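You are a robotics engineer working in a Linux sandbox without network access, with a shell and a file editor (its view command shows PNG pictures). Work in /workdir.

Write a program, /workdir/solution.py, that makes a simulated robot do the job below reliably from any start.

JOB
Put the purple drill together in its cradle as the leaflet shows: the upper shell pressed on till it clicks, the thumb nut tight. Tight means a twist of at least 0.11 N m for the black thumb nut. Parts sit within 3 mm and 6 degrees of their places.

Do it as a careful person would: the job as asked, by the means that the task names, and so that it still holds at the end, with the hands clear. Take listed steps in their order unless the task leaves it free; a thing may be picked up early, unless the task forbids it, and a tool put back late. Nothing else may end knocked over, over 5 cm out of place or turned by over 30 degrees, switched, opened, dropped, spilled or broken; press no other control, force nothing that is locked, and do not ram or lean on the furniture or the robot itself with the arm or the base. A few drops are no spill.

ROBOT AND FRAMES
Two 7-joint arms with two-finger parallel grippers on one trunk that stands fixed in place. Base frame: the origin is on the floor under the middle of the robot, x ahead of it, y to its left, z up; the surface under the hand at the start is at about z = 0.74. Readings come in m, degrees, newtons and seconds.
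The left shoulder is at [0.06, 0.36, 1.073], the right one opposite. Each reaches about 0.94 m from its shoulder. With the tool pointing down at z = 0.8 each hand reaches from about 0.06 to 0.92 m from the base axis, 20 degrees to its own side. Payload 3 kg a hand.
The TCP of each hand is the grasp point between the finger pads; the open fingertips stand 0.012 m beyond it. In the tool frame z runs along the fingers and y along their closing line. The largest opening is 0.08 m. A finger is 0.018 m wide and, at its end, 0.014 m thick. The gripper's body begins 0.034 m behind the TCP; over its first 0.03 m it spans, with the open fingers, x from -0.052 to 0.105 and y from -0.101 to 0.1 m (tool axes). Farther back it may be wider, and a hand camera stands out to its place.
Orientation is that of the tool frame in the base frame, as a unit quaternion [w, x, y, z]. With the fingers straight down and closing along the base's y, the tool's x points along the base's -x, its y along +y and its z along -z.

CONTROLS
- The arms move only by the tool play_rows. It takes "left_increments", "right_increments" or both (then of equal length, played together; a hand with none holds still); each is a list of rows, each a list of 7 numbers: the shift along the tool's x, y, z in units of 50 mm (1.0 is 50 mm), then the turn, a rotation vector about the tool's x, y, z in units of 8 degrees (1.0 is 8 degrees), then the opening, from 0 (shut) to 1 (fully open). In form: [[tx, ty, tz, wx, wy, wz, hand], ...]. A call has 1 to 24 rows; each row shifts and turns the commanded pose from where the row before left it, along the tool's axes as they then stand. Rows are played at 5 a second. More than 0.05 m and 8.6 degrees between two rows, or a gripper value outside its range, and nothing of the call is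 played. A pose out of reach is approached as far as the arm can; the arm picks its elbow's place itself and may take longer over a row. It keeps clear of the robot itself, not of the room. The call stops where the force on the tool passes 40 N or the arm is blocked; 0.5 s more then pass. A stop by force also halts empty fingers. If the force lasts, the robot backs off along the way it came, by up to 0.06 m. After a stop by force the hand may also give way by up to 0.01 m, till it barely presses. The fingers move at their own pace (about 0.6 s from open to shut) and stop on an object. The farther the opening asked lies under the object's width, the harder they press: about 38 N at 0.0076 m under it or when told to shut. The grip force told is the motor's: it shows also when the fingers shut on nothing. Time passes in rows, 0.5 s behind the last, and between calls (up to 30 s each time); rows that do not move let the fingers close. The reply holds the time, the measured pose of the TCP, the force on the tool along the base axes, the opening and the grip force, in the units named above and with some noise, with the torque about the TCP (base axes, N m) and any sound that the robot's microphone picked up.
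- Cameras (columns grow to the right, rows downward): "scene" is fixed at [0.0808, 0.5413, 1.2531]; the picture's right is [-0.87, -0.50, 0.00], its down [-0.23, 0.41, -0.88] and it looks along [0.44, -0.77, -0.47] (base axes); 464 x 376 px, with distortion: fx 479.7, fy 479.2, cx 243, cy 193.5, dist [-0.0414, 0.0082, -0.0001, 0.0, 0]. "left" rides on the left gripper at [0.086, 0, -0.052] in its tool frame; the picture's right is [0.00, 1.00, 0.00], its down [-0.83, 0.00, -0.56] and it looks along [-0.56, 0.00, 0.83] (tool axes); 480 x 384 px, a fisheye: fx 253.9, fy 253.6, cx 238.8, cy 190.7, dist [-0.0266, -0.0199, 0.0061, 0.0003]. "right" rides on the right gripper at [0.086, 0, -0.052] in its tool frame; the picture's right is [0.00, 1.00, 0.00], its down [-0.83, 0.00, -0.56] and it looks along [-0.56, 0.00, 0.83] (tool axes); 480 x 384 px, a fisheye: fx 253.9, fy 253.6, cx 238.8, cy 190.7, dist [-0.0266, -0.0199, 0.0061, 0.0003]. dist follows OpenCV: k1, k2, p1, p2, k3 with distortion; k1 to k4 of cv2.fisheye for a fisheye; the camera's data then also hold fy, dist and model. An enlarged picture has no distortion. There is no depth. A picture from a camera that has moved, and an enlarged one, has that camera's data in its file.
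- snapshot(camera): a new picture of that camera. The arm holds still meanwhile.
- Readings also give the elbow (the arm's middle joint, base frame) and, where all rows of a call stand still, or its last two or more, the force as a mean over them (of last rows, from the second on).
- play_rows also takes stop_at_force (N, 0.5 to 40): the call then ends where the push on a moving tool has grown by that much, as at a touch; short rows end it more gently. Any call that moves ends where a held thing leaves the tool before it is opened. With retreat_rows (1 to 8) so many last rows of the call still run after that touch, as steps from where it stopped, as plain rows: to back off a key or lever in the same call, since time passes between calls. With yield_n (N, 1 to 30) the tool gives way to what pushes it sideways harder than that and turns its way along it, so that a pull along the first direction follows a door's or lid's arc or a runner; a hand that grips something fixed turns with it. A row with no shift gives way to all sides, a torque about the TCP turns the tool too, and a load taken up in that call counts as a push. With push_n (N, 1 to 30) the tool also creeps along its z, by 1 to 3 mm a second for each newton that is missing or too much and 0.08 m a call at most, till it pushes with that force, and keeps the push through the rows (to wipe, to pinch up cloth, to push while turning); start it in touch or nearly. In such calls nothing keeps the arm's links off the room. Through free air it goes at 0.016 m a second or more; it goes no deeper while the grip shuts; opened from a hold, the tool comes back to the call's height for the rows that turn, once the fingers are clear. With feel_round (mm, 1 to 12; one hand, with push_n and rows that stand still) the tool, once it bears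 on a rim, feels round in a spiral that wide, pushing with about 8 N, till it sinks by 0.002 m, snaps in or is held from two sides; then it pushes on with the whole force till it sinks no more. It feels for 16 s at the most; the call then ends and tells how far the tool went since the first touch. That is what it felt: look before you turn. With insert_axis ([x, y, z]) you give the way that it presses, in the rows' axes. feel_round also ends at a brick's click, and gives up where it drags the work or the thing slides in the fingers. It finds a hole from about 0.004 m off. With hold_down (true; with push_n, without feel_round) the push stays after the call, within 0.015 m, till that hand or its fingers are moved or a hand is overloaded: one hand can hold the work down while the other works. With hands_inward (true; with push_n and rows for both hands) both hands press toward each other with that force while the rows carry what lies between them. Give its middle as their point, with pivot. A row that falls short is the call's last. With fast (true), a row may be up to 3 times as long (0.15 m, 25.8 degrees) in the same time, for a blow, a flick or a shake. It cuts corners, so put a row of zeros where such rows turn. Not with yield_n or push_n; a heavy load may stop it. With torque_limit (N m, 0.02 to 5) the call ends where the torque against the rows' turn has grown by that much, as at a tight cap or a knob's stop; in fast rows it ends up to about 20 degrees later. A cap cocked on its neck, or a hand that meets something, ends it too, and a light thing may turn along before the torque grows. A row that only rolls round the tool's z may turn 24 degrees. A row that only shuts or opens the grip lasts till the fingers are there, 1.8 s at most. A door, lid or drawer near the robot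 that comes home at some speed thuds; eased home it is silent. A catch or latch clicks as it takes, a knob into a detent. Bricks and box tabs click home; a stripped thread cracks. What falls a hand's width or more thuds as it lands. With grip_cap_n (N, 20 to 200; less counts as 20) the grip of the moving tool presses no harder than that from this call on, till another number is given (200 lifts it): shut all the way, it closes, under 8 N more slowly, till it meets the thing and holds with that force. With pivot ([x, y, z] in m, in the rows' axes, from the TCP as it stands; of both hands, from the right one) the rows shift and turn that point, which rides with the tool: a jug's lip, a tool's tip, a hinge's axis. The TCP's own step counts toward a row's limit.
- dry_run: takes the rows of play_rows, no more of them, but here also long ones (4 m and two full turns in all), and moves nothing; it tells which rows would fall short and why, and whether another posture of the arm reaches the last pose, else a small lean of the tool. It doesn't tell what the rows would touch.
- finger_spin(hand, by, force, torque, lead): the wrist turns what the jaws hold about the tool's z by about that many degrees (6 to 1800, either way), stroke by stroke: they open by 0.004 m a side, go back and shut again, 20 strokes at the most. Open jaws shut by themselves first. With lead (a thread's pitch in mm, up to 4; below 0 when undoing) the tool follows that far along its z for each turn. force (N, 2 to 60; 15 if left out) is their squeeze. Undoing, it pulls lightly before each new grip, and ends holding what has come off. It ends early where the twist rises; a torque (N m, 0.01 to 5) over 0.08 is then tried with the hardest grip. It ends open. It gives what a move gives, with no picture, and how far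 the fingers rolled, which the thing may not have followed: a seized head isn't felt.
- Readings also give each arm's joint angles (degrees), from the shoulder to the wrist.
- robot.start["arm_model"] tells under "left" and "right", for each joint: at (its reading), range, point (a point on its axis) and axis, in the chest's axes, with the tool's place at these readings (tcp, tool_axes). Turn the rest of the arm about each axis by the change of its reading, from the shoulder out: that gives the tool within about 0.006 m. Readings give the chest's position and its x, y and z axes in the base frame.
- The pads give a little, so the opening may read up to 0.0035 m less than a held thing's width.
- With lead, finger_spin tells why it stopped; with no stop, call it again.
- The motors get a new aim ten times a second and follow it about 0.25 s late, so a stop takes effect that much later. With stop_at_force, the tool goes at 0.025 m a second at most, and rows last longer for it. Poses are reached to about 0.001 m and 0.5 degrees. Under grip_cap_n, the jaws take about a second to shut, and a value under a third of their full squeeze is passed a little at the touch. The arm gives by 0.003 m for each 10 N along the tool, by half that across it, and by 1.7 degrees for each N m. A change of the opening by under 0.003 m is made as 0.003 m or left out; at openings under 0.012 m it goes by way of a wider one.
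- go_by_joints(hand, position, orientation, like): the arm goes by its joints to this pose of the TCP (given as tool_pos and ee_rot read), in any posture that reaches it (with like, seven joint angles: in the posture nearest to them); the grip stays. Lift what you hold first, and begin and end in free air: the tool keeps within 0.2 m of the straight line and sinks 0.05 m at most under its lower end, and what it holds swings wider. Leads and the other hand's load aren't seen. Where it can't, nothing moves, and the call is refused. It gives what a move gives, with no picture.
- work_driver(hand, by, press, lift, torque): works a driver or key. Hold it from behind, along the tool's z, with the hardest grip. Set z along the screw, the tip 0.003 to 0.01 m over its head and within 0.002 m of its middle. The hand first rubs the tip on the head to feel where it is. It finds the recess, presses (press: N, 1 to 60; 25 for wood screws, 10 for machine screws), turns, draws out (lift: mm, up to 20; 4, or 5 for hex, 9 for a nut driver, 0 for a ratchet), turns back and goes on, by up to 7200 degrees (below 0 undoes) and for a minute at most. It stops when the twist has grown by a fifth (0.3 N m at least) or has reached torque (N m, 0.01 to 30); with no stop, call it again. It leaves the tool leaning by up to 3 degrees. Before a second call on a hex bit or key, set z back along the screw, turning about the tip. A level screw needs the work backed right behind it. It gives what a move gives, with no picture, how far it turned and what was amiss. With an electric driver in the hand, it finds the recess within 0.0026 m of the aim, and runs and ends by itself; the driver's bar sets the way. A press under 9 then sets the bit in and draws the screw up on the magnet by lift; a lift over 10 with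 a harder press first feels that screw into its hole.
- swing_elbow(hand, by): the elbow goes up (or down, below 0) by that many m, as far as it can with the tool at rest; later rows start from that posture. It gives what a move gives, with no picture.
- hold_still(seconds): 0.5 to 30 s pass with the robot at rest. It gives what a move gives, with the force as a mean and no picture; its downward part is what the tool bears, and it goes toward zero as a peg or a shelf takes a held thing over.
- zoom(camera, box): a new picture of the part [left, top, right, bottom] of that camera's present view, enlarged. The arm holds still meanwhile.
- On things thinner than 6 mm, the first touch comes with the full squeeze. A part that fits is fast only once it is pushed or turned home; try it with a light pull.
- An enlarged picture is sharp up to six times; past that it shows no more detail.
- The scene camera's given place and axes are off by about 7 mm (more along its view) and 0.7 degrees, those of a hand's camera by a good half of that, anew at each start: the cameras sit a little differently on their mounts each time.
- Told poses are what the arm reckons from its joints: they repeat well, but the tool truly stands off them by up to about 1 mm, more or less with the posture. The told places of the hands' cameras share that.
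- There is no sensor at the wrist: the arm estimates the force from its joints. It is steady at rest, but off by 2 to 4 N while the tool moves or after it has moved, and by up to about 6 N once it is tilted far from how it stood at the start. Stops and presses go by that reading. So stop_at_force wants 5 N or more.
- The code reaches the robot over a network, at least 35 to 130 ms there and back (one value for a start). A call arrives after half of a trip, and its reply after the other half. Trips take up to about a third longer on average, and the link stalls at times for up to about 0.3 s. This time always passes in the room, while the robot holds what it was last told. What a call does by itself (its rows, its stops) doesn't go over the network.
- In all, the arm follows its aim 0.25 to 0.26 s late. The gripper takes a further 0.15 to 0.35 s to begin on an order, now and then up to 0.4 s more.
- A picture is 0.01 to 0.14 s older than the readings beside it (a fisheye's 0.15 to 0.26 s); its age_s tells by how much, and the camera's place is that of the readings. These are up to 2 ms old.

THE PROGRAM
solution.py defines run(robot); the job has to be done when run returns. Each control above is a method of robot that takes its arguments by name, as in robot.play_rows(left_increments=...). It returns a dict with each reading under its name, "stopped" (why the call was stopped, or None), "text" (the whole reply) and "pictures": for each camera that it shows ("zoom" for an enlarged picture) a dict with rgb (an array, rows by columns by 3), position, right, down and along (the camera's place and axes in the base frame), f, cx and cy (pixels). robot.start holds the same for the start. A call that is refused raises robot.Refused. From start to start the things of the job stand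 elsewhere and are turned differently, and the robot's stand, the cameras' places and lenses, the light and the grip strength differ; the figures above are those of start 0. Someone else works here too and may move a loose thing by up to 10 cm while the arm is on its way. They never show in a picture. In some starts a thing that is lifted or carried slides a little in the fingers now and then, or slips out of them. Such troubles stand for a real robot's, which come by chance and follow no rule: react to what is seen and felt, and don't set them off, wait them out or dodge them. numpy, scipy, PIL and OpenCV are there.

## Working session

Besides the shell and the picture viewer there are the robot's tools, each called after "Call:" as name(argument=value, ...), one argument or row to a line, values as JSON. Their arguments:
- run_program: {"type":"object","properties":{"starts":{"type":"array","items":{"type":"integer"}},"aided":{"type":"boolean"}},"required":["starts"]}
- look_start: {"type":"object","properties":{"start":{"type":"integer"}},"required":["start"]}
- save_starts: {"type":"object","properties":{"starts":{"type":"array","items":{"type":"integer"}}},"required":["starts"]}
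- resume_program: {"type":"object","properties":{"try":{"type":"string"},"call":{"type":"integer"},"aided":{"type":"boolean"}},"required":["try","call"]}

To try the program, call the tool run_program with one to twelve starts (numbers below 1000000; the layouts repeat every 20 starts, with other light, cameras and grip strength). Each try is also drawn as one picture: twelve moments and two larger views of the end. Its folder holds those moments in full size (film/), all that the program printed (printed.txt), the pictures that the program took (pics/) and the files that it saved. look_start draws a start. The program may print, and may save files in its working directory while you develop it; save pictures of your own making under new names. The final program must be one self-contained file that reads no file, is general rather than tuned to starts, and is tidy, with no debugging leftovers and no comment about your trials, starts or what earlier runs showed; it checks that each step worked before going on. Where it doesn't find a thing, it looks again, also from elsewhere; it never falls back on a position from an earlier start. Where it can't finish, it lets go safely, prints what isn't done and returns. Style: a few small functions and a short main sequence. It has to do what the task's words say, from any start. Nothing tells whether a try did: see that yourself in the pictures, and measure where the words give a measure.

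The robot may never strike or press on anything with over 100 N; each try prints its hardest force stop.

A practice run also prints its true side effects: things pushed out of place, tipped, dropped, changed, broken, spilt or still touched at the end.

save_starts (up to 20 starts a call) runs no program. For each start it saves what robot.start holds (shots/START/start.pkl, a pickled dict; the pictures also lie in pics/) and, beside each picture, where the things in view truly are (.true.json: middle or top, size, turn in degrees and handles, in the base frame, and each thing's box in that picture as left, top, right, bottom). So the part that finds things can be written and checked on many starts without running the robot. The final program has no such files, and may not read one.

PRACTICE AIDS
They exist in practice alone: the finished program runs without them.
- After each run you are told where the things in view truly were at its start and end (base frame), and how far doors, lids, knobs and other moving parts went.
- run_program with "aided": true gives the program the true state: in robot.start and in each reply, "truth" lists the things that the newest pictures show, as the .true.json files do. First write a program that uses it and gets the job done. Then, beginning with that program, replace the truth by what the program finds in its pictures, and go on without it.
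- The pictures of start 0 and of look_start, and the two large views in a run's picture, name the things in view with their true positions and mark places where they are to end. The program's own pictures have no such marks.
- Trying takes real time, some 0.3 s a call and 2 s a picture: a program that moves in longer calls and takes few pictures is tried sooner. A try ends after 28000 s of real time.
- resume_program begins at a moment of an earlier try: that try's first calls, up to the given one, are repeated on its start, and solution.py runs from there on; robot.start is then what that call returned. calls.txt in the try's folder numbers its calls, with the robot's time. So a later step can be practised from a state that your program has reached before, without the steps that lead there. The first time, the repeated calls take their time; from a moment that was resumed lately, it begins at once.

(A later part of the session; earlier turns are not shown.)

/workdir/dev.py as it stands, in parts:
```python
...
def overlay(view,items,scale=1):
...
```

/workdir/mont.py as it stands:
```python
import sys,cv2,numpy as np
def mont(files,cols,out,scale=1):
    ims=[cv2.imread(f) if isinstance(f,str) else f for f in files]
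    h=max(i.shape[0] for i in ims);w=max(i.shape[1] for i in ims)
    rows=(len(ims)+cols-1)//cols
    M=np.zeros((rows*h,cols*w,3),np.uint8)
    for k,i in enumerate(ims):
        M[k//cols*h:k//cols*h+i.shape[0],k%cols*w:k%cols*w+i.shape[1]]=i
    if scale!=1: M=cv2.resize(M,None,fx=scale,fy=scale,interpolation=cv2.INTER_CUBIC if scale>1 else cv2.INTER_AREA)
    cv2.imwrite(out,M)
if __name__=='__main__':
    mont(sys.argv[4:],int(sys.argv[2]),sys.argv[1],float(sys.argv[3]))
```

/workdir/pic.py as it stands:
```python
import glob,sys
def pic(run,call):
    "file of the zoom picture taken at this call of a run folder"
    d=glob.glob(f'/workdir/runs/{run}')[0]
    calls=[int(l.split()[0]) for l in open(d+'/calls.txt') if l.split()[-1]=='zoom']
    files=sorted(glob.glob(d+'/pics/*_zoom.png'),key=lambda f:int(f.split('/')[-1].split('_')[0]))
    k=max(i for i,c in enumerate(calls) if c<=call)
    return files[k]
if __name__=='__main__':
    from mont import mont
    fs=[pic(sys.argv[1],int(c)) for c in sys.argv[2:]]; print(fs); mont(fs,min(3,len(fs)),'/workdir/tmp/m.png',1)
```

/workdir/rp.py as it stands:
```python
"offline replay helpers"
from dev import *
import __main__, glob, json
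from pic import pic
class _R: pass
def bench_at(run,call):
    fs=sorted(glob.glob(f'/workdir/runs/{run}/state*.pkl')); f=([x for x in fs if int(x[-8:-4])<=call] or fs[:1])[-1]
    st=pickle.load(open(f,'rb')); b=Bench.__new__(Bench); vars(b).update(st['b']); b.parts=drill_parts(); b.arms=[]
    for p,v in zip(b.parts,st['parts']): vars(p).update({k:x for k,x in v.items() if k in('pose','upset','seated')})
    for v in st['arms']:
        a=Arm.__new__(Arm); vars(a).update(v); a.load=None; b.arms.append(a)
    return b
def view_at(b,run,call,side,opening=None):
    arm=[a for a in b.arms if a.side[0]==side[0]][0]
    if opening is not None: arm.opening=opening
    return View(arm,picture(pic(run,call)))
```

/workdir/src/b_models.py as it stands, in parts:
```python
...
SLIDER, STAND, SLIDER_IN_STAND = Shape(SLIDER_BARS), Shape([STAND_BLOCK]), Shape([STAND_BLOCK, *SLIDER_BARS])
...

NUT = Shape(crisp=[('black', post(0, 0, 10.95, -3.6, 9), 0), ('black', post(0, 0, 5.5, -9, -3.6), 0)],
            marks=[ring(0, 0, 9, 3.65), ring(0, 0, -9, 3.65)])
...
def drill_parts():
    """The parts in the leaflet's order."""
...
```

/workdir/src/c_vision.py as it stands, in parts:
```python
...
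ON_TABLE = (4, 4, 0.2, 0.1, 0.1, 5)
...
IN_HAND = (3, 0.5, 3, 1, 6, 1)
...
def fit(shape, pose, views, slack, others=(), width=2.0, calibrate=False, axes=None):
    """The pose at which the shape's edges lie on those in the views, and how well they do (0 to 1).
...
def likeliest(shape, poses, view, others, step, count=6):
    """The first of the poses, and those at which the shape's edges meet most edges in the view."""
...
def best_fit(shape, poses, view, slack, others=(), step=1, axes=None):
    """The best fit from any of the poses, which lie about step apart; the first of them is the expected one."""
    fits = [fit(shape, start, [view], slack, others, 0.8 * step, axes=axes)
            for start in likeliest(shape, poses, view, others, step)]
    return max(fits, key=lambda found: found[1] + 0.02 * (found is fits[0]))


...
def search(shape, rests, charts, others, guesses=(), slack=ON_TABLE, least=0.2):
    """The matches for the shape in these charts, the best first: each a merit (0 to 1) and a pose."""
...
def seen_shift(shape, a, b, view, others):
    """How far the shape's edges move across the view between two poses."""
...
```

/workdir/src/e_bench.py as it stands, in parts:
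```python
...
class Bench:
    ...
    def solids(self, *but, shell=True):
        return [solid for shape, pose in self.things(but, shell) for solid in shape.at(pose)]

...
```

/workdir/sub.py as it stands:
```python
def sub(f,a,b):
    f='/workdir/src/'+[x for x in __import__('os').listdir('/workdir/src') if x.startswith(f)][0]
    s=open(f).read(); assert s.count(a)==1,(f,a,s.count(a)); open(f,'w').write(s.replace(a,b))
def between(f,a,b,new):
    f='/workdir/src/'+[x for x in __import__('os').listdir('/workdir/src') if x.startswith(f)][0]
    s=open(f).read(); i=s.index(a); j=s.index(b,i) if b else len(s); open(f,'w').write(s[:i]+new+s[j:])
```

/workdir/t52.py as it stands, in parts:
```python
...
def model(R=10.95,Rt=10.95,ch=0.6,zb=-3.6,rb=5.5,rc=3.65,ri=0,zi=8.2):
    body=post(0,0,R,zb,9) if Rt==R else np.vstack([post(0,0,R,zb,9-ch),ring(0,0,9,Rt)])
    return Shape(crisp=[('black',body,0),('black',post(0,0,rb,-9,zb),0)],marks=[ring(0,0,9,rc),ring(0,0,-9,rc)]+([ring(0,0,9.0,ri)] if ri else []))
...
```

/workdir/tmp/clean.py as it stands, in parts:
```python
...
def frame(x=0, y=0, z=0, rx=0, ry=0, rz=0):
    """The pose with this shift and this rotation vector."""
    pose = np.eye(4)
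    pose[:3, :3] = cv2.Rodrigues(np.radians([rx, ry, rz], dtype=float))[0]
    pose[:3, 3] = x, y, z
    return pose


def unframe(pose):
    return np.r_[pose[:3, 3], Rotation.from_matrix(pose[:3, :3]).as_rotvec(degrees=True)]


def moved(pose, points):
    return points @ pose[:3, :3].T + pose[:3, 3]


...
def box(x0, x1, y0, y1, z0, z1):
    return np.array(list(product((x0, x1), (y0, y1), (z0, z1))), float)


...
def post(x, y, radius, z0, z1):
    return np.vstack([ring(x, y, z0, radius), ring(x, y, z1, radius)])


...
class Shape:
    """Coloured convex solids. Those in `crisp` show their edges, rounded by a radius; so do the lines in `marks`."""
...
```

View /workdir/tmp/m.png

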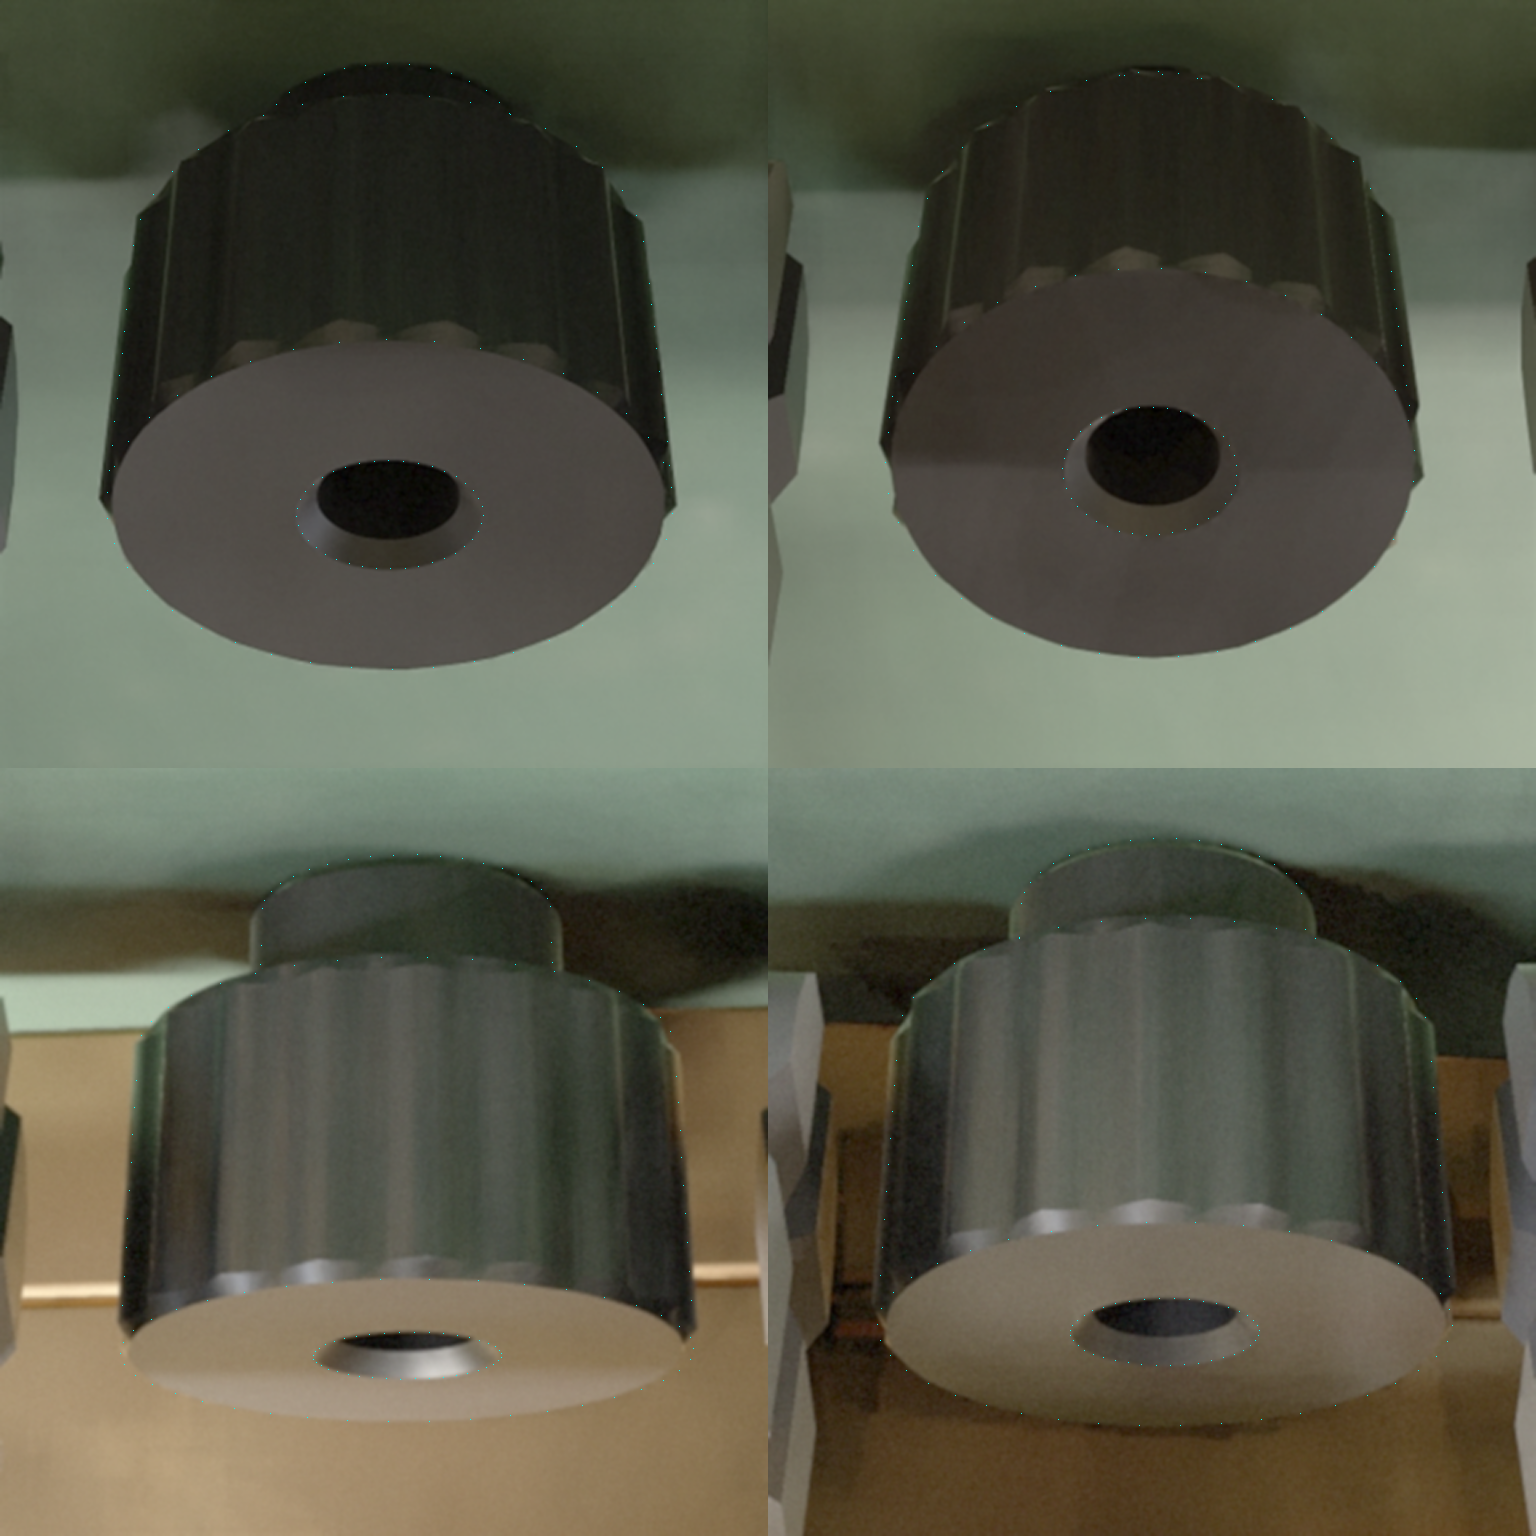

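```bash
cd /workdir && cat > t53.py <<'E'
from t52 import *
import sys
def mh(N,view,seemed,plain):
    slides = sorted(product(range(-7, 8), range(-4, 10), range(-15, 16, 3)), key=norm)
    for swing in 0, 22, -22, 44, -44:
        poses = [view.tool @ frame(x, 0, z + 7, ry=swing + ry) @ frame(z=-7) @ seemed for x, z, ry in slides]
        fits=[fit(N,s,[view],IN_HAND,(),0.8,axes=view.tool) for s in likeliest(N,poses,view,(),1)]
        seems,merit=max(fits,key=lambda f:f[1]+0.02*(f is fits[0]))
        if merit>0.8*plain: return inv(view.tool)@seems,fits
    return None,fits
N=model(**eval(sys.argv[1])); rng=np.random.default_rng(0); errs=[]; margins=[]
for run,pose,vs,others in sets:
    p,m=fit(N,pose,vs[:2],(3,3,1,.3,.3,2),(),1.5)
    p2=fit(N,p,[vs[2]],(1.5,1.5,.1,.3,.3,2),(),1.2)[0]
    s,pl=fit(N,p2,[vs[2]],IN_HAND,(),0.5,axes=vs[2].tool); seemed=inv(vs[2].tool)@s
    r,fits=mh(N,vs[3],seemed,pl)
    wrong=[f[1] for f in fits if seen_shift(N,fits[0][0],f[0],vs[3],())>1.2]
    margins.append(fits[0][1]-max(wrong+[0]))
    for k in range(2):
        sl=frame(rng.uniform(-2,2),0,rng.uniform(0,5)+7,ry=rng.uniform(-6,6))@frame(z=-7)
        r,_=mh(N,vs[3],inv(sl)@seemed,pl)
        errs.append(99 if r is None else norm(moved(inv(seemed)@r,np.array([0,0,-9.]))[:2]))
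print('margins',np.sort(margins).round(2)); print('bore error',np.sort(errs).round(1))
E
export OMP_NUM_THREADS=1; (python t53.py "dict()" > tmp/o1 & python t53.py "dict(R=11.1,Rt=11.1,zb=-2.8,rb=6.2,rc=3.65)" > tmp/o2; wait); cat tmp/o1 tmp/o2
grep -h "inspect.*speed board" runs/034*/log.txt | sed 's/^ *//'
python - <<'E'
from mont import mont
import cv2
R='/workdir/runs/034_start'
mont([cv2.resize(cv2.imread(f),None,fx=1.5,fy=1.5) for f in (R+'123/fit042.jpg',R+'123/fit043.jpg',R+'129/fit045.jpg',R+'129/fit046.jpg')],2,'/workdir/tmp/m.png',1)
E
```

```text
margins [-0.03  0.02  0.05  0.1   0.12  0.12  0.13  0.14  0.14  0.14  0.14  0.14
  0.15  0.15  0.16  0.17  0.17  0.17  0.18  0.18  0.19  0.2   0.23  0.23
  0.29]
bore error [ 0.1  0.2  0.2  0.3  0.3  0.4  0.4  0.4  0.4  0.4  0.5  0.5  0.5  0.5
  0.6  0.8  0.8  0.9  0.9  0.9  1.   1.   1.2  1.2  1.2  1.2  1.2  1.2
  1.3  1.3  1.3  1.3  1.4  1.4  1.4  1.4  1.5  1.5  2.1  2.1  2.1  2.7
  2.7  2.7  3.1  3.3  3.8  4.  11.9 12.5]
margins [0.16 0.17 0.18 0.18 0.2  0.24 0.24 0.24 0.24 0.25 0.25 0.25 0.25 0.25
 0.26 0.26 0.26 0.27 0.27 0.27 0.27 0.29 0.3  0.31 0.34]
bore error [0.1 0.1 0.1 0.1 0.4 0.4 0.5 0.5 0.5 0.5 0.6 0.6 0.6 0.6 0.6 0.6 0.6 0.6
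 0.6 0.6 0.7 0.7 0.7 0.7 0.7 0.7 0.7 0.7 0.7 0.8 0.8 0.8 0.8 0.8 0.8 0.8
 0.8 0.8 0.8 0.8 0.9 0.9 0.9 0.9 0.9 1.  1.  1.  1.1 1.1]
#425 inspect48 speed board [ 0.1 -1.4  2.1 -1.8  0.6  0.8] 0.73 NOTSIT 
#433 inspect49 speed board [-0.1 -1.  -0.6 -0.3  0.2  0.8] 0.75  
#398 inspect44 speed board [ 0.8 -2.4  1.4 -1.5 -1.  -1.1] 0.86  
#383 inspect42 speed board [ 0.2 -3.3  4.4 -3.3 -0.  -0.1] 0.74 NOTSIT 
#391 inspect43 speed board [ 0.2 -0.3 -0.5 -0.2  0.2 -0. ] 0.77  
#360 inspect38 speed board [ 0.2 -0.7  2.1 -2.1  0.8  0.2] 0.84 NOTSIT 
#368 inspect39 speed board [ 0.1  1.3 -0.5 -1.  -0.4 -0.1] 0.79  
#388 inspect42 speed board [ 0.3 -2.1  2.2 -2.   0.3  0.1] 0.83 NOTSIT 
#399 inspect43 speed board [-0.2  0.4 -0.4 -0.2 -0.1  0.2] 0.83  
#405 inspect45 speed board [ 1.3 -2.2  2.8 -2.3 -0.2  0.6] 0.77 NOTSIT 
#413 inspect46 speed board [ 0.2 -0.9 -1.4  0.7 -0.   0.5] 0.77  
#433 inspect49 speed board [ 0.7 -2.5  2.6 -1.9  0.3  0.3] 0.77 NOTSIT 
#441 inspect50 speed board [ 0.5  0.6 -0.3 -0.6 -1.5  0.1] 0.72  
#596 inspect52 speed board [-0.   2.3  1.7  1.4  1.4 -0.6] 0.77  
#449 inspect46 speed board [-0.3 -1.   1.1 -1.   0.2  0.2] 0.78  
#447 inspect54 speed board [-0.4  0.4 -0.4 -0.2 -0.5  0.2] 0.86  
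#430 inspect43 speed board [ 0.6 -0.3 -1.2  0.1 -0.7 -0.2] 0.88  
#420 inspect43 speed board [ 0.5  0.2 -0.1 -0.5 -0.1 -0.3] 0.87  
```

View /workdir/tmp/m.png

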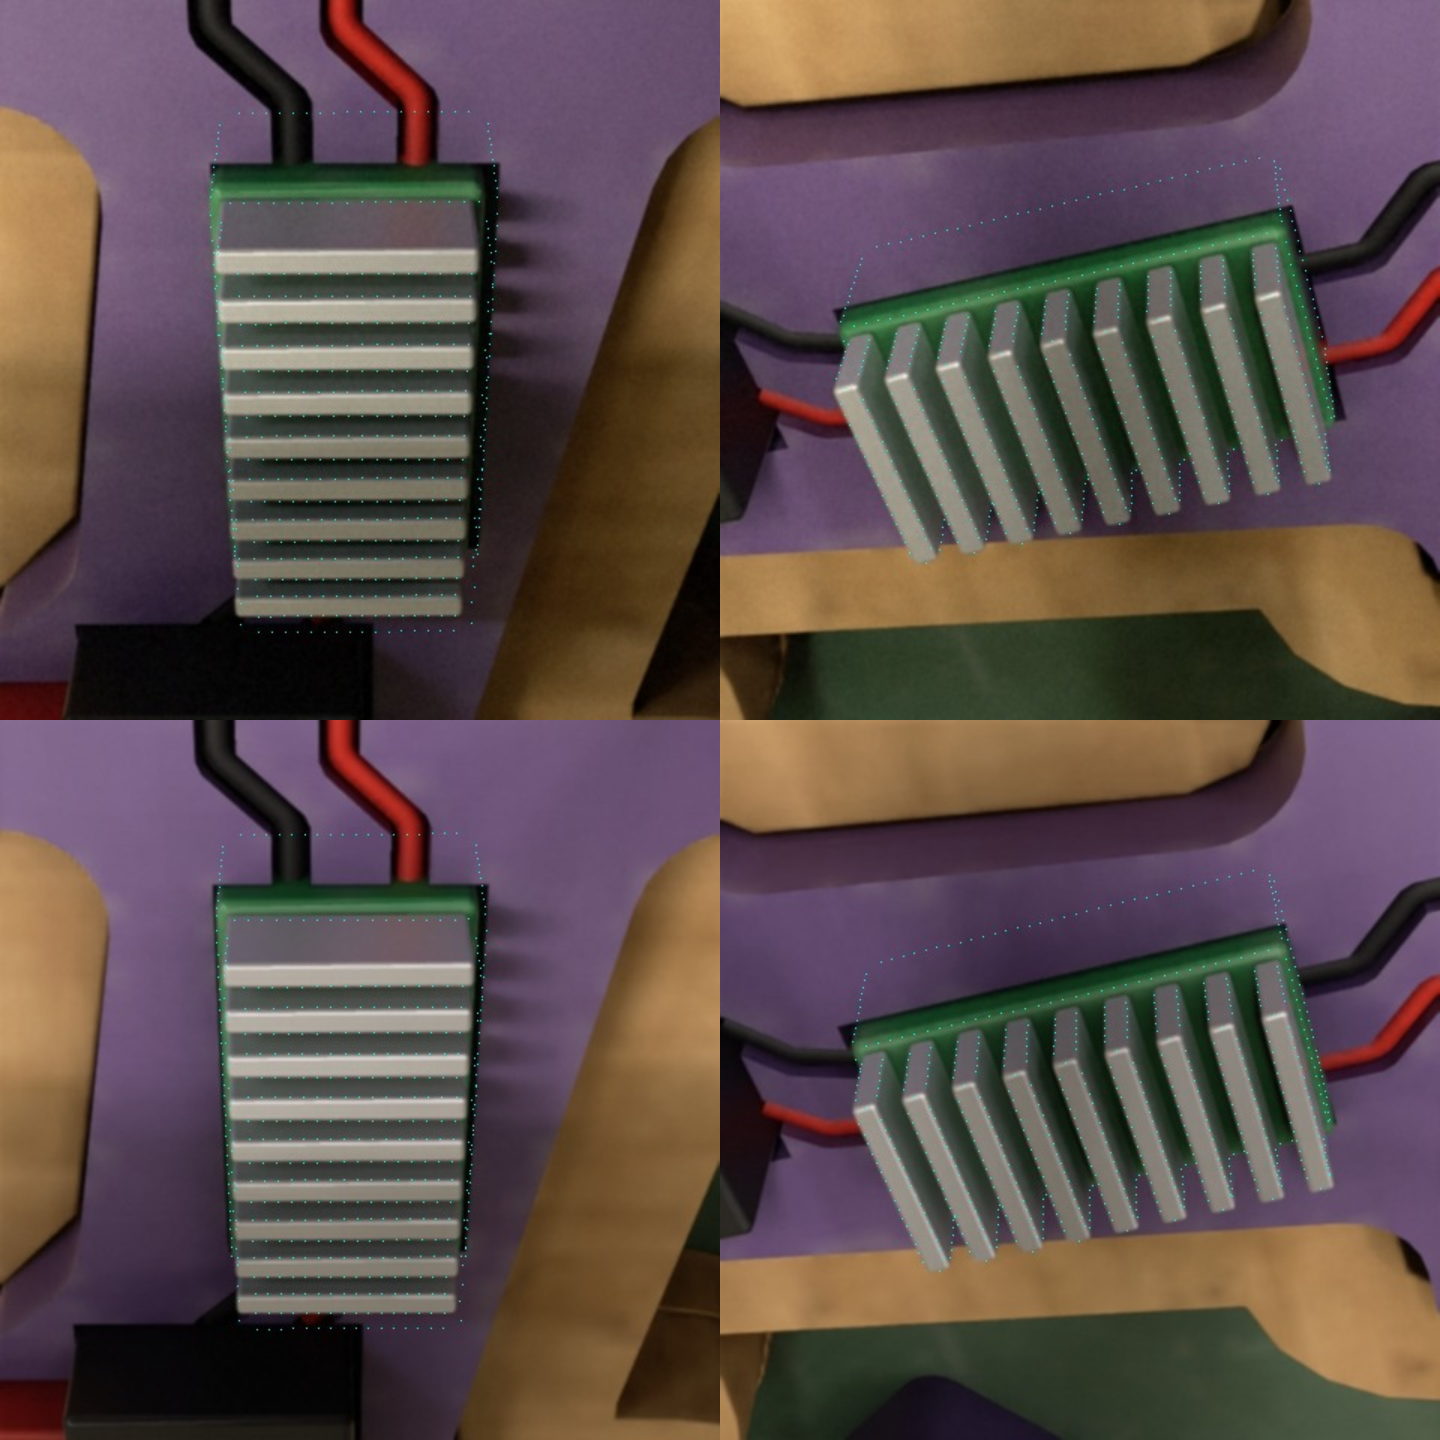

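```bash
cd /workdir && python - <<'E'
from sub import *
sub('b',"post(0, 0, 10.95, -3.6, 9), 0), ('black', post(0, 0, 5.5, -9, -3.6), 0)]","post(0, 0, 11.1, -2.8, 9), 0), ('black', post(0, 0, 6.2, -9, -2.8), 0)]")
E
cat > t54.py <<'E'
"view sets per part"
from rp import *
import re,sys
for idx,part in enumerate(drill_parts()):
    sets=[]
    for d in sorted(glob.glob('/workdir/runs/03[34]_*')):
        run=d.split('/')[-1]; L=open(d+'/log.txt').read().split('\n')
        for i in [k for k,l in enumerate(L) if f'spot {part.name} [' in l][1:]:
            if not L[i+1].strip().startswith('plan') or ' seat ' not in L[i+1]: continue
            pose=frame(*map(float,re.search(r'\[(.*?)\]',L[i]).group(1).split())); side=L[i+1].split()[1]
            w,op=map(float,re.search(r' w (\d+) open (\d+)',L[i+1]).groups())
            j=next(k for k in range(i,len(L)) if re.search(r'inspect\d|!!',L[k]))
            seg=L[i:j+1]
            if '!!' in seg[-1] or any(' SLID ' in l for l in seg): continue
            num=lambda p:[int(re.search(r'#(\d+)',l).group(1)) for l in seg if re.search(p,l)]
            c1=num(r'sight\d')[0]; c2,c3=num(r'fit\d+ (?!LOWER)')[:2]; c4=num(r'hold\d')[0]; c5=num(r'inspect\d')[0]
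            b=bench_at(run,c1)
            vs=[view_at(b,run,c,side,o) for c,o in ((c1,op),(c2,op),(c3,w-1),(c4,w-1),(c5,w+6))]
            for v in vs: v.image=v.image.astype(np.float16)
            p=b.parts[idx]; p.pose=pose
            if part.shape is SLIDER: b.stand=pose
            sets.append((run,pose,vs,b.solids(p),vs[0].arm.shell@frame(*part.seat)))
    print(part.name,len(sets),flush=True); pickle.dump(sets,open(f'tmp/views{idx}.pkl','wb'))
E
cat > t55.py <<'E'
from rp import *
import sys
def load(idx):
    sets=pickle.load(open(f'tmp/views{idx}.pkl','rb'))
    for s in sets:
        for v in s[2]: v.image=v.image.astype(np.float32)
    return sets
def mh(N,view,seemed,plain):
    slides = sorted(product(range(-7, 8), range(-4, 10), range(-15, 16, 3)), key=norm)
    for swing in 0, 22, -22, 44, -44:
        poses = [view.tool @ frame(x, 0, z + 7, ry=swing + ry) @ frame(z=-7) @ seemed for x, z, ry in slides]
        fits=[fit(N,s,[view],IN_HAND,(),0.8,axes=view.tool) for s in likeliest(N,poses,view,(),1)]
        seems,merit=max(fits,key=lambda f:f[1]+0.02*(f is fits[0]))
        if merit>0.8*plain: return inv(view.tool)@seems,fits
    return None,fits
def test(N,sets,name,n=1):
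    rng=np.random.default_rng(0); errs=[]; margins=[]; drift=[]; ins=[]
    for run,pose,vs,others,seat in sets:
        p,m=fit(N,pose,vs[:2],(3,3,1,.3,.3,2),others,1.5)
        p2=fit(N,p,[vs[2]],(1.5,1.5,.1,.3,.3,2),others,1.2)[0]
        s,pl=fit(N,p2,[vs[2]],IN_HAND,others,0.5,axes=vs[2].tool); seemed=inv(vs[2].tool)@s
        r,fits=mh(N,vs[3],seemed,pl)
        wrong=[f[1] for f in fits if seen_shift(N,fits[0][0],f[0],vs[3],())>1.2]
        margins.append(fits[0][1]-max(wrong+[0]))
        err=lambda r: 99 if r is None else np.abs(moved(inv(seemed)@r,N.corners)-N.corners)[:,:2].max()
        drift.append(err(r))
        for k in range(n):
            sl=frame(rng.uniform(-2,2),0,rng.uniform(0,5)+7,ry=rng.uniform(-6,6))@frame(z=-7)
            errs.append(err(mh(N,vs[3],inv(sl)@seemed,pl)[0]))
    q=lambda v,p:np.percentile(v,p).round(2)
    print(name,len(sets),'margin',q(margins,[0,10,50]),'drift',q(drift,[50,90,100]),'slide error',q(errs,[50,80,90,100]),flush=True)
if __name__=='__main__':
    for idx in map(int,sys.argv[1:]):
        part=drill_parts()[idx]; test(part.shape,load(idx),part.name)
E
export OMP_NUM_THREADS=1; time python t54.py; time (python t55.py 0 2 4 6 8 > tmp/o1 & python t55.py 1 3 5 7 9 > tmp/o2; wait); cat tmp/o1 tmp/o2
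```

```text
gearbox 22
motor 22
trigger switch 20
direction slider 21
speed board 22
work light 23
contact block 22
upper shell 19
bit holder 22
thumb nut 24
gearbox 22 margin [-0.02  0.11  0.13] drift [0.15 0.23 0.69] slide error [0.15 0.19 0.25 2.  ]
trigger switch 20 margin [0.14 0.14 0.2 ] drift [0.29 0.5  0.61] slide error [0.23 0.38 0.42 0.63]
speed board 22 margin [-0.02 -0.01  0.04] drift [0.65 0.96 1.15] slide error [0.61 0.84 1.08 1.31]
contact block 22 margin [0.11 0.18 0.29] drift [0.37 0.99 1.28] slide error [0.54 0.87 1.11 1.32]
bit holder 22 margin [0.31 0.37 0.8 ] drift [0.1  0.21 1.14] slide error [0.14 0.17 0.24 1.2 ]
motor 22 margin [0.06 0.14 0.19] drift [0.12 0.34 0.36] slide error [0.12 0.34 0.36 2.96]
direction slider 21 margin [-0.16  0.04  0.11] drift [1.17 2.57 4.55] slide error [1.19 2.43 2.95 3.76]
work light 23 margin [0.06 0.08 0.16] drift [0.41 1.15 1.63] slide error [0.46 0.77 1.09 1.49]
upper shell 19 margin [-0.3  -0.29  0.21] drift [0.16 1.76 2.33] slide error [0.19 0.99 1.8  2.4 ]
thumb nut 24 margin [0.18 0.23 0.27] drift [0.56 0.75 0.87] slide error [0.57 0.72 0.74 0.91]
real	0m23.308s
user	0m19.416s
sys	0m2.811s

real	1m22.253s
user	2m25.677s
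sys	0m4.136s
```

```bash
cd /workdir && cat > t56.py <<'E'
from t55 import *
def show(N,sets,ids,cols=(1,3,4)):
    ims=[]
    for run,pose,vs,others,seat in [sets[i] for i in ids]:
        p,m=fit(N,pose,vs[:2],(3,3,1,.3,.3,2),others,1.5)
        p2=fit(N,p,[vs[2]],(1.5,1.5,.1,.3,.3,2),others,1.2)[0]
        h=vs[3].tool@inv(vs[2].tool)@p2
        ps={0:p,1:p,2:p2,3:h,4:fit(N,seat,[vs[4]],(.7,.7,.1,.1,.1,1.5),others,1)[0]}
        for k in cols:
            im=overlay(vs[k],[(N,ps[k])],1.08); mask=cv2.dilate(np.uint8((im==(255,255,0)).all(2)),np.ones((2,2)))>0; im[mask]=(255,255,0); ims.append(im)
    mont(ims,len(cols),'tmp/m.png',1)
if __name__=='__main__':
    i=int(sys.argv[1]); show(drill_parts()[i].shape,load(i),[0,7,14])
E
OMP_NUM_THREADS=1 python t56.py 3
```

```text
(no output)
```

View /workdir/tmp/m.png

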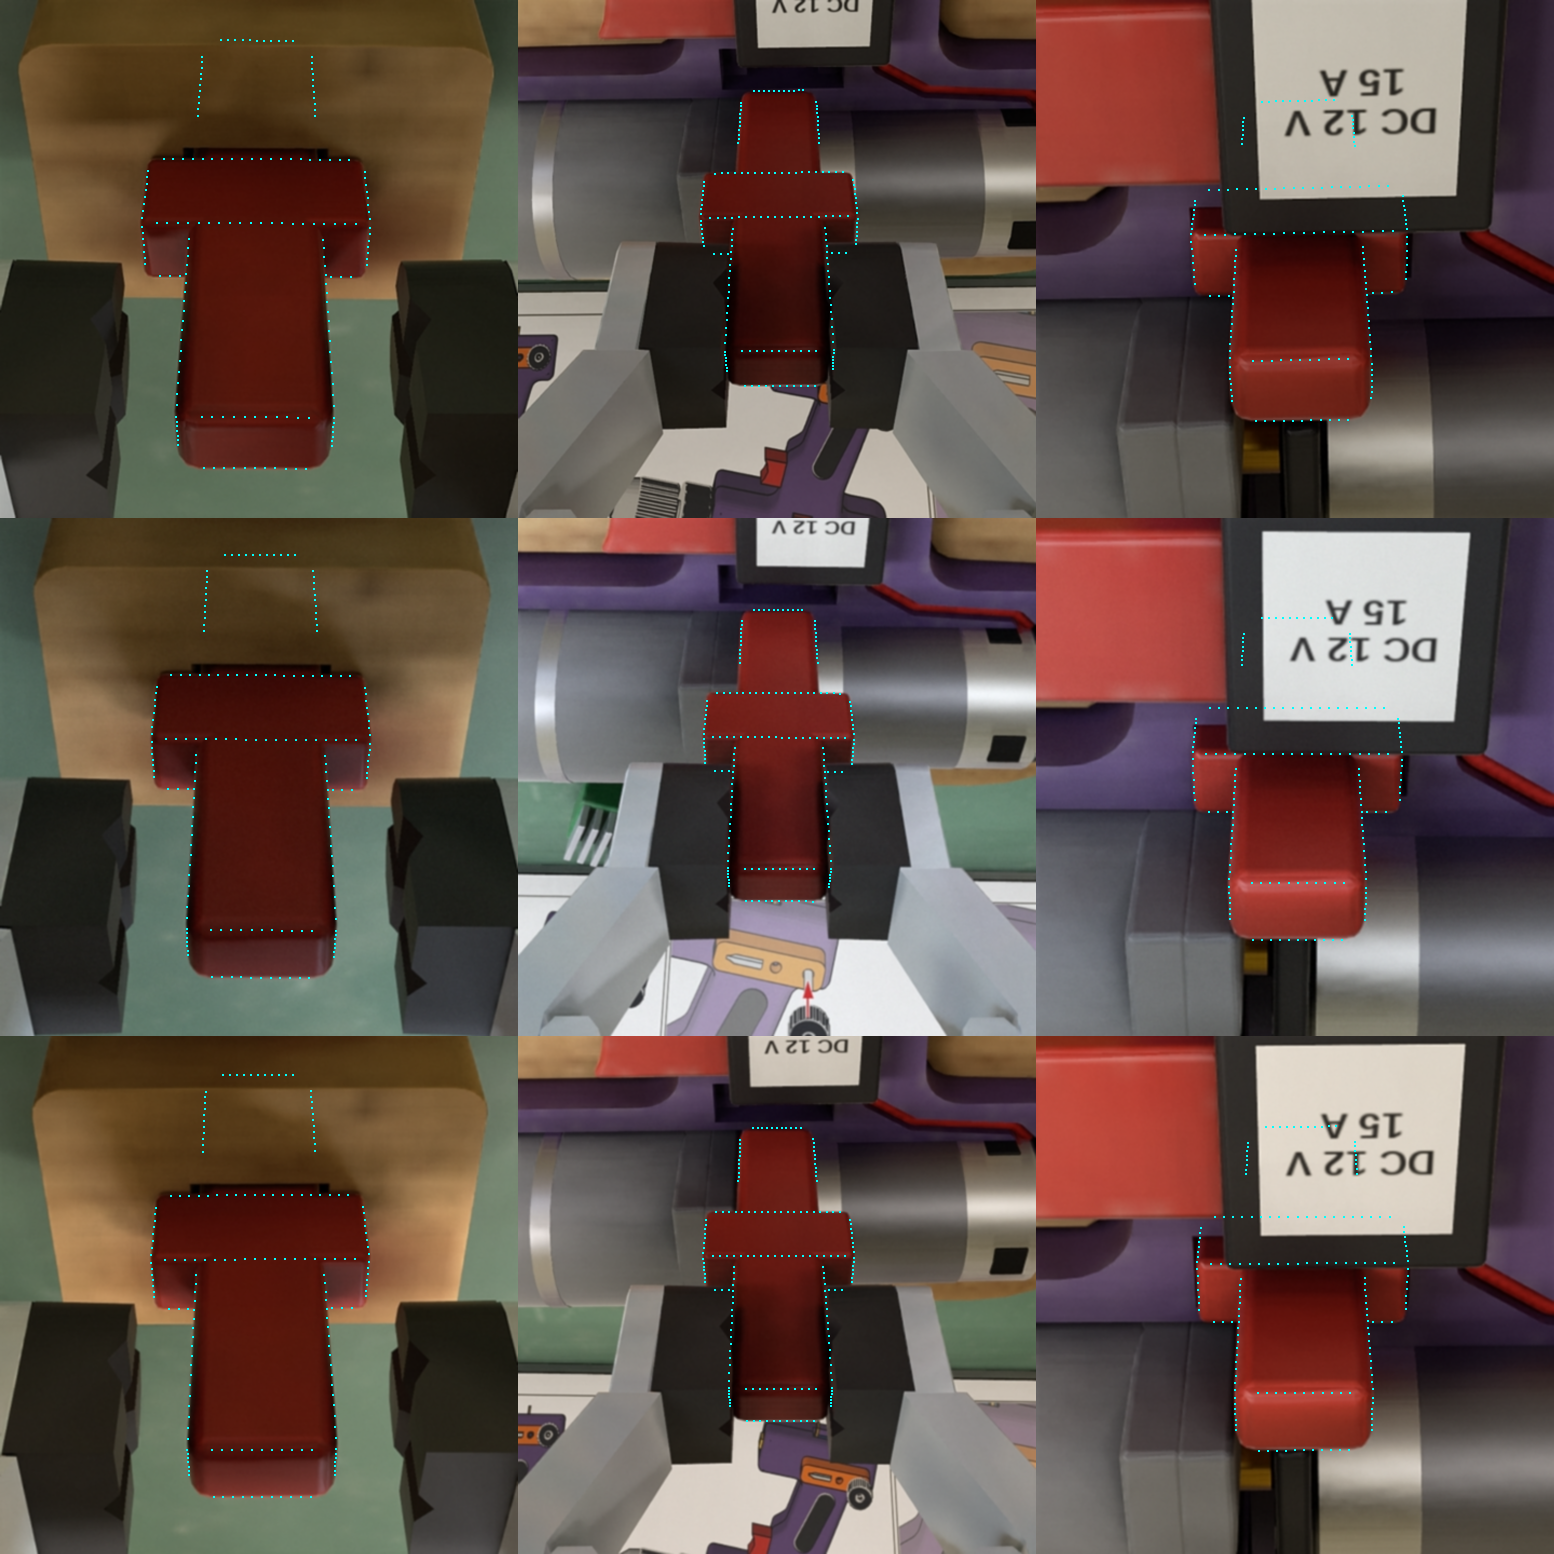

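```bash
cd /workdir && cat > t57.py <<'E'
from t55 import *
def stats(N,sets,ref=IN_HAND):
    out=[]
    for run,pose,vs,others,seat in sets:
        p=best_fit(N,[frame(*s)@pose for s in sorted(product(np.arange(-3,3.1,1.5),repeat=2),key=norm)],vs[0],ON_TABLE,others,2)[0] if N.length>100 else pose
        p,m=fit(N,p,vs[:2],(1.5,1.5,1,.3,.3,2),others,1.5)
        p2=fit(N,p,[vs[2]],(1.5,1.5,.1,.3,.3,2),others,1.2)[0]
        s,pl=fit(N,p2,[vs[2]],ref,others,0.5,axes=vs[2].tool); seemed=inv(vs[2].tool)@s
        h,mh=fit(N,vs[3].tool@seemed,[vs[3]],IN_HAND,(),0.8,axes=vs[3].tool)
        err=np.abs(moved(inv(seemed)@inv(vs[3].tool)@h,N.corners)-N.corners)[:,:2].max()
        i,mi=fit(N,seat,[vs[4]],(.7,.7,3,3,3,1.5),others,.8); o=unframe(inv(seat)@i)
        out.append((m,pl,mh,mi,err,norm(o[:2]),abs(o[2]),norm(o[3:5]),o[2]))
    return np.array(out)
if __name__=='__main__':
    for idx in map(int,sys.argv[1:]):
        part=drill_parts()[idx]; sets=load(idx)
        for ref in IN_HAND,(1,.5,1,1,1.5,1),(.5,.5,.5,1,.5,1),(.01,)*6:
            o=stats(part.shape,sets,ref); print(part.name,ref,np.percentile(o[:,4],[50,90,100]).round(2),flush=True)
        print('   merits',o[:,:4].mean(0).round(2),'inspect xy,z,tilt',o[:,5:].mean(0).round(1),o[:,5:8].max(0).round(1))
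E
export OMP_NUM_THREADS=1; time (python t57.py 0 2 4 6 8 > tmp/o1 & python t57.py 1 3 5 7 9 > tmp/o2; wait); cat tmp/o1 tmp/o2
```

```text
gearbox (3, 0.5, 3, 1, 6, 1) [0.15 0.22 0.45]
gearbox (1, 0.5, 1, 1, 1.5, 1) [0.15 0.21 0.45]
gearbox (0.5, 0.5, 0.5, 1, 0.5, 1) [0.15 0.2  0.67]
gearbox (0.01, 0.01, 0.01, 0.01, 0.01, 0.01) [0.16 0.37 0.46]
   merits [0.53 0.55 0.55 0.55] inspect xy,z,tilt [ 0.8  0.5  0.7 -0.4] [1.7 1.1 1.2]
trigger switch (3, 0.5, 3, 1, 6, 1) [0.29 0.5  0.6 ]
trigger switch (1, 0.5, 1, 1, 1.5, 1) [0.3 0.5 0.6]
trigger switch (0.5, 0.5, 0.5, 1, 0.5, 1) [0.32 0.54 0.58]
trigger switch (0.01, 0.01, 0.01, 0.01, 0.01, 0.01) [0.36 0.59 0.62]
   merits [0.74 0.73 0.73 0.77] inspect xy,z,tilt [ 0.6  0.2  0.5 -0.2] [1.3 0.5 0.7]
speed board (3, 0.5, 3, 1, 6, 1) [0.61 0.97 1.15]
speed board (1, 0.5, 1, 1, 1.5, 1) [0.61 1.01 1.39]
speed board (0.5, 0.5, 0.5, 1, 0.5, 1) [0.58 0.97 2.24]
speed board (0.01, 0.01, 0.01, 0.01, 0.01, 0.01) [0.39 1.35 3.43]
   merits [0.77 0.78 0.81 0.82] inspect xy,z,tilt [1.6 1.5 1.5 1.3] [3.3 4.4 3.3]
contact block (3, 0.5, 3, 1, 6, 1) [0.32 0.52 0.53]
contact block (1, 0.5, 1, 1, 1.5, 1) [0.33 0.5  0.54]
contact block (0.5, 0.5, 0.5, 1, 0.5, 1) [0.33 0.5  0.59]
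contact block (0.01, 0.01, 0.01, 0.01, 0.01, 0.01) [0.46 0.79 1.07]
   merits [0.64 0.7  0.76 0.78] inspect xy,z,tilt [ 0.8  0.2  0.6 -0.2] [1.3 0.7 1.4]
bit holder (3, 0.5, 3, 1, 6, 1) [0.1  0.22 1.15]
bit holder (1, 0.5, 1, 1, 1.5, 1) [0.09 0.18 1.11]
bit holder (0.5, 0.5, 0.5, 1, 0.5, 1) [0.1  0.23 1.01]
bit holder (0.01, 0.01, 0.01, 0.01, 0.01, 0.01) [0.22 0.37 0.77]
   merits [0.82 0.83 0.8  0.86] inspect xy,z,tilt [ 0.6  0.1  0.2 -0. ] [1.4 0.6 0.5]
motor (3, 0.5, 3, 1, 6, 1) [0.12 0.33 0.37]
motor (1, 0.5, 1, 1, 1.5, 1) [0.12 0.33 0.39]
motor (0.5, 0.5, 0.5, 1, 0.5, 1) [0.11 0.31 0.38]
motor (0.01, 0.01, 0.01, 0.01, 0.01, 0.01) [0.15 0.27 0.43]
   merits [0.67 0.69 0.7  0.7 ] inspect xy,z,tilt [ 0.7  0.4  0.6 -0. ] [1.1 0.9 2.2]
direction slider (3, 0.5, 3, 1, 6, 1) [1.   2.67 2.88]
direction slider (1, 0.5, 1, 1, 1.5, 1) [0.63 1.38 3.56]
direction slider (0.5, 0.5, 0.5, 1, 0.5, 1) [0.47 0.94 1.66]
direction slider (0.01, 0.01, 0.01, 0.01, 0.01, 0.01) [0.43 0.82 1.12]
   merits [0.61 0.52 0.6  0.69] inspect xy,z,tilt [0.7 0.5 0.6 0.2] [1.7 1.3 1.6]
work light (3, 0.5, 3, 1, 6, 1) [0.51 0.96 1.52]
work light (1, 0.5, 1, 1, 1.5, 1) [0.57 1.01 1.39]
work light (0.5, 0.5, 0.5, 1, 0.5, 1) [0.67 0.97 1.18]
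work light (0.01, 0.01, 0.01, 0.01, 0.01, 0.01) [0.71 1.04 1.17]
   merits [0.75 0.72 0.73 0.8 ] inspect xy,z,tilt [ 0.9  0.3  1.6 -0.2] [2.2 0.9 3.3]
upper shell (3, 0.5, 3, 1, 6, 1) [0.08 0.18 0.35]
upper shell (1, 0.5, 1, 1, 1.5, 1) [0.08 0.19 0.34]
upper shell (0.5, 0.5, 0.5, 1, 0.5, 1) [0.11 0.25 0.36]
upper shell (0.01, 0.01, 0.01, 0.01, 0.01, 0.01) [0.11 0.31 0.46]
   merits [0.82 0.81 0.82 0.81] inspect xy,z,tilt [0.5 1.3 0.3 1.3] [0.8 1.8 1.6]
thumb nut (3, 0.5, 3, 1, 6, 1) [0.55 0.73 0.87]
thumb nut (1, 0.5, 1, 1, 1.5, 1) [0.51 0.7  0.86]
thumb nut (0.5, 0.5, 0.5, 1, 0.5, 1) [0.4  0.63 0.84]
thumb nut (0.01, 0.01, 0.01, 0.01, 0.01, 0.01) [0.23 0.58 0.76]
   merits [0.61 0.64 0.63 0.44] inspect xy,z,tilt [0.7 4.2 7.6 4.1] [ 1.4  5.8 12.5]
real	1m43.074s
user	2m51.975s
sys	0m1.768s
```

```bash
cd /workdir && cat > t58.py <<'E'
from t57 import *
def board(w=10,pitch=4.5,t=1,top=11,base=3,rf=0,rb=0.7,bx=11,by=20):
    return Shape(crisp=[('green', box(-bx, bx, -by, by, -11, base), rb),*[('grey', box(-w, w, pitch * k - t, pitch * k + t, base-.2, top), rf) for k in range(-4, 5)]])
def light(x=8,y=9,z=10,r=.8,nx=18,ny=5,nz=4.8,nr=1.7):
    return Shape(crisp=[('grey', box(-x, x, -y, y, -z, z), r), ('yellow', box(x-1, nx, -ny, ny, -nz, nz), nr)])
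make,idx,P,steps={'board':(board,4,dict(w=10,pitch=4.5,t=1,top=11,base=3,rf=0,rb=.7),dict(w=.2,pitch=.03,t=.1,top=.2,base=.3,rf=.2,rb=.3)),
 'light':(light,5,dict(x=8,y=9,z=10,r=.8,nx=18,ny=5,nz=4.8,nr=1.7),dict(z=.15,r=.25,nx=.2,ny=.15,nz=.15,nr=.3,x=.1,y=.1))}[sys.argv[1]]
sets=load(idx)[::2]
def score(P):
    o=stats(make(**P),sets,(.01,)*6).mean(0); return o[:4].sum()-0.08*o[4]-0.04*(o[6]+0.5*o[7]),o
best=score(P); print(best[1].round(2))
for rnd in range(2):
    for k,st in steps.items():
        for sg in (1,-1):
            movedon=False
            while True:
                Q=dict(P); Q[k]=round(Q[k]+sg*st/(1+rnd),3)
                if Q[k]<0: break
                s=score(Q)
                if s[0]>best[0]: P,best,movedon=Q,s,True
                else: break
            if movedon: break
    print(P,best[1].round(2),flush=True)
o=stats(make(**P),load(idx)[1::2],(.01,)*6); print('held out',o.mean(0).round(2),o.max(0).round(2))
E
export OMP_NUM_THREADS=1; time (python t58.py board > tmp/o1 & python t58.py light > tmp/o2; wait); cat tmp/o1 tmp/o2
```

```text
[0.76 0.76 0.81 0.81 0.8  1.66 1.81 1.58 1.57]
{'w': 10, 'pitch': 4.44, 't': 1.1, 'top': 11, 'base': 2.4, 'rf': 0, 'rb': 1.0} [0.8  0.81 0.86 0.84 0.68 1.27 1.41 0.84 1.26]
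{'w': 10, 'pitch': 4.44, 't': 1.1, 'top': 11, 'base': 2.4, 'rf': 0, 'rb': 0.85} [0.8  0.81 0.86 0.83 0.68 1.26 1.38 0.82 1.25]
held out [0.81 0.83 0.85 0.86 0.41 1.23 1.02 0.92 0.9 ] [0.86 0.87 0.89 0.9  0.76 2.52 4.47 3.07 4.47]
[ 0.75  0.72  0.73  0.81  0.76  0.89  0.29  1.45 -0.23]
{'x': 8, 'y': 9, 'z': 9.85, 'r': 0.55, 'nx': 17.8, 'ny': 5, 'nz': 4.8, 'nr': 1.7} [ 0.76  0.72  0.74  0.82  0.37  0.96  0.22  1.53 -0.08]
{'x': 8, 'y': 8.95, 'z': 9.7, 'r': 0.425, 'nx': 17.9, 'ny': 5, 'nz': 4.95, 'nr': 1.85} [0.77 0.73 0.76 0.83 0.36 1.06 0.19 1.32 0.08]
held out [0.75 0.72 0.75 0.8  0.41 1.02 0.31 1.5  0.19] [0.83 0.79 0.82 0.86 1.26 1.74 0.81 3.31 0.81]
real	1m24.937s
user	2m16.914s
sys	0m0.767s
```

```bash
cd /workdir && cat > t59.py <<'E'
from t57 import *
from t56 import show
def board(w=10,pitch=4.5,t=1,top=11,base=3,rf=0,rb=0.7,bx=11,by=20):
    return Shape(crisp=[('green', box(-bx, bx, -by, by, -11, base), rb),*[('grey', box(-w, w, pitch * k - t, pitch * k + t, base-.2, top), rf) for k in range(-4, 5)]])
sets=load(4)
for P in eval(sys.argv[1]):
    o=stats(board(pitch=4.44,**P),sets,(.01,)*6); print(P,o.mean(0).round(2),o[:,4:8].max(0).round(2),flush=True)
if len(sys.argv)>2: show(board(pitch=4.44,**P),sets,[2,15],(1,4))
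E
export OMP_NUM_THREADS=1; (python t59.py "[dict(t=1.1,base=2.2,rb=.8),dict(t=1.1,base=2.2,rb=.8,w=10.15),dict(t=1.1,base=2.2,rb=.8,w=10.3,rf=.3),dict(t=1.1,base=2.2,rb=.8,w=10.15,rf=.3)]" 1 > tmp/o1 & python t59.py "[dict(t=1.1,base=2.2,rb=.8,rf=.3),dict(t=1.1,base=2.2,rb=.8,top=10.8,w=10.1),dict(t=1.05,base=2.2,rb=.8,top=10.8,w=10.2),dict(t=1.1,base=2.0,rb=.8,w=10.1)]" > tmp/o2; wait); cat tmp/o1 tmp/o2
```

```text
{'t': 1.1, 'base': 2.2, 'rb': 0.8} [0.8  0.81 0.85 0.85 0.57 1.25 1.2  0.93 1.01] [2.25 3.67 4.38 3.01]
{'t': 1.1, 'base': 2.2, 'rb': 0.8, 'w': 10.15} [0.79 0.81 0.85 0.85 0.62 1.18 1.11 1.04 0.71] [1.87 3.86 4.58 2.89]
{'t': 1.1, 'base': 2.2, 'rb': 0.8, 'w': 10.3, 'rf': 0.3} [0.76 0.78 0.81 0.84 0.64 1.03 1.02 1.   0.62] [1.76 2.14 4.42 2.66]
{'t': 1.1, 'base': 2.2, 'rb': 0.8, 'w': 10.15, 'rf': 0.3} [0.79 0.79 0.83 0.84 0.56 1.21 1.17 0.99 0.93] [2.02 3.78 4.78 2.92]
{'t': 1.1, 'base': 2.2, 'rb': 0.8, 'rf': 0.3} [0.8  0.79 0.83 0.84 0.55 1.15 1.13 0.81 1.05] [2.36 3.05 4.47 2.97]
{'t': 1.1, 'base': 2.2, 'rb': 0.8, 'top': 10.8, 'w': 10.1} [0.76 0.79 0.82 0.83 0.54 1.25 1.11 1.23 1.  ] [2.14 3.34 3.73 7.23]
{'t': 1.05, 'base': 2.2, 'rb': 0.8, 'top': 10.8, 'w': 10.2} [0.75 0.77 0.8  0.85 0.52 1.28 1.33 1.07 1.19] [1.4  3.1  4.92 2.98]
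{'t': 1.1, 'base': 2.0, 'rb': 0.8, 'w': 10.1} [0.79 0.8  0.84 0.86 0.62 1.17 1.19 1.01 0.59] [1.64 3.98 4.31 2.85]
```

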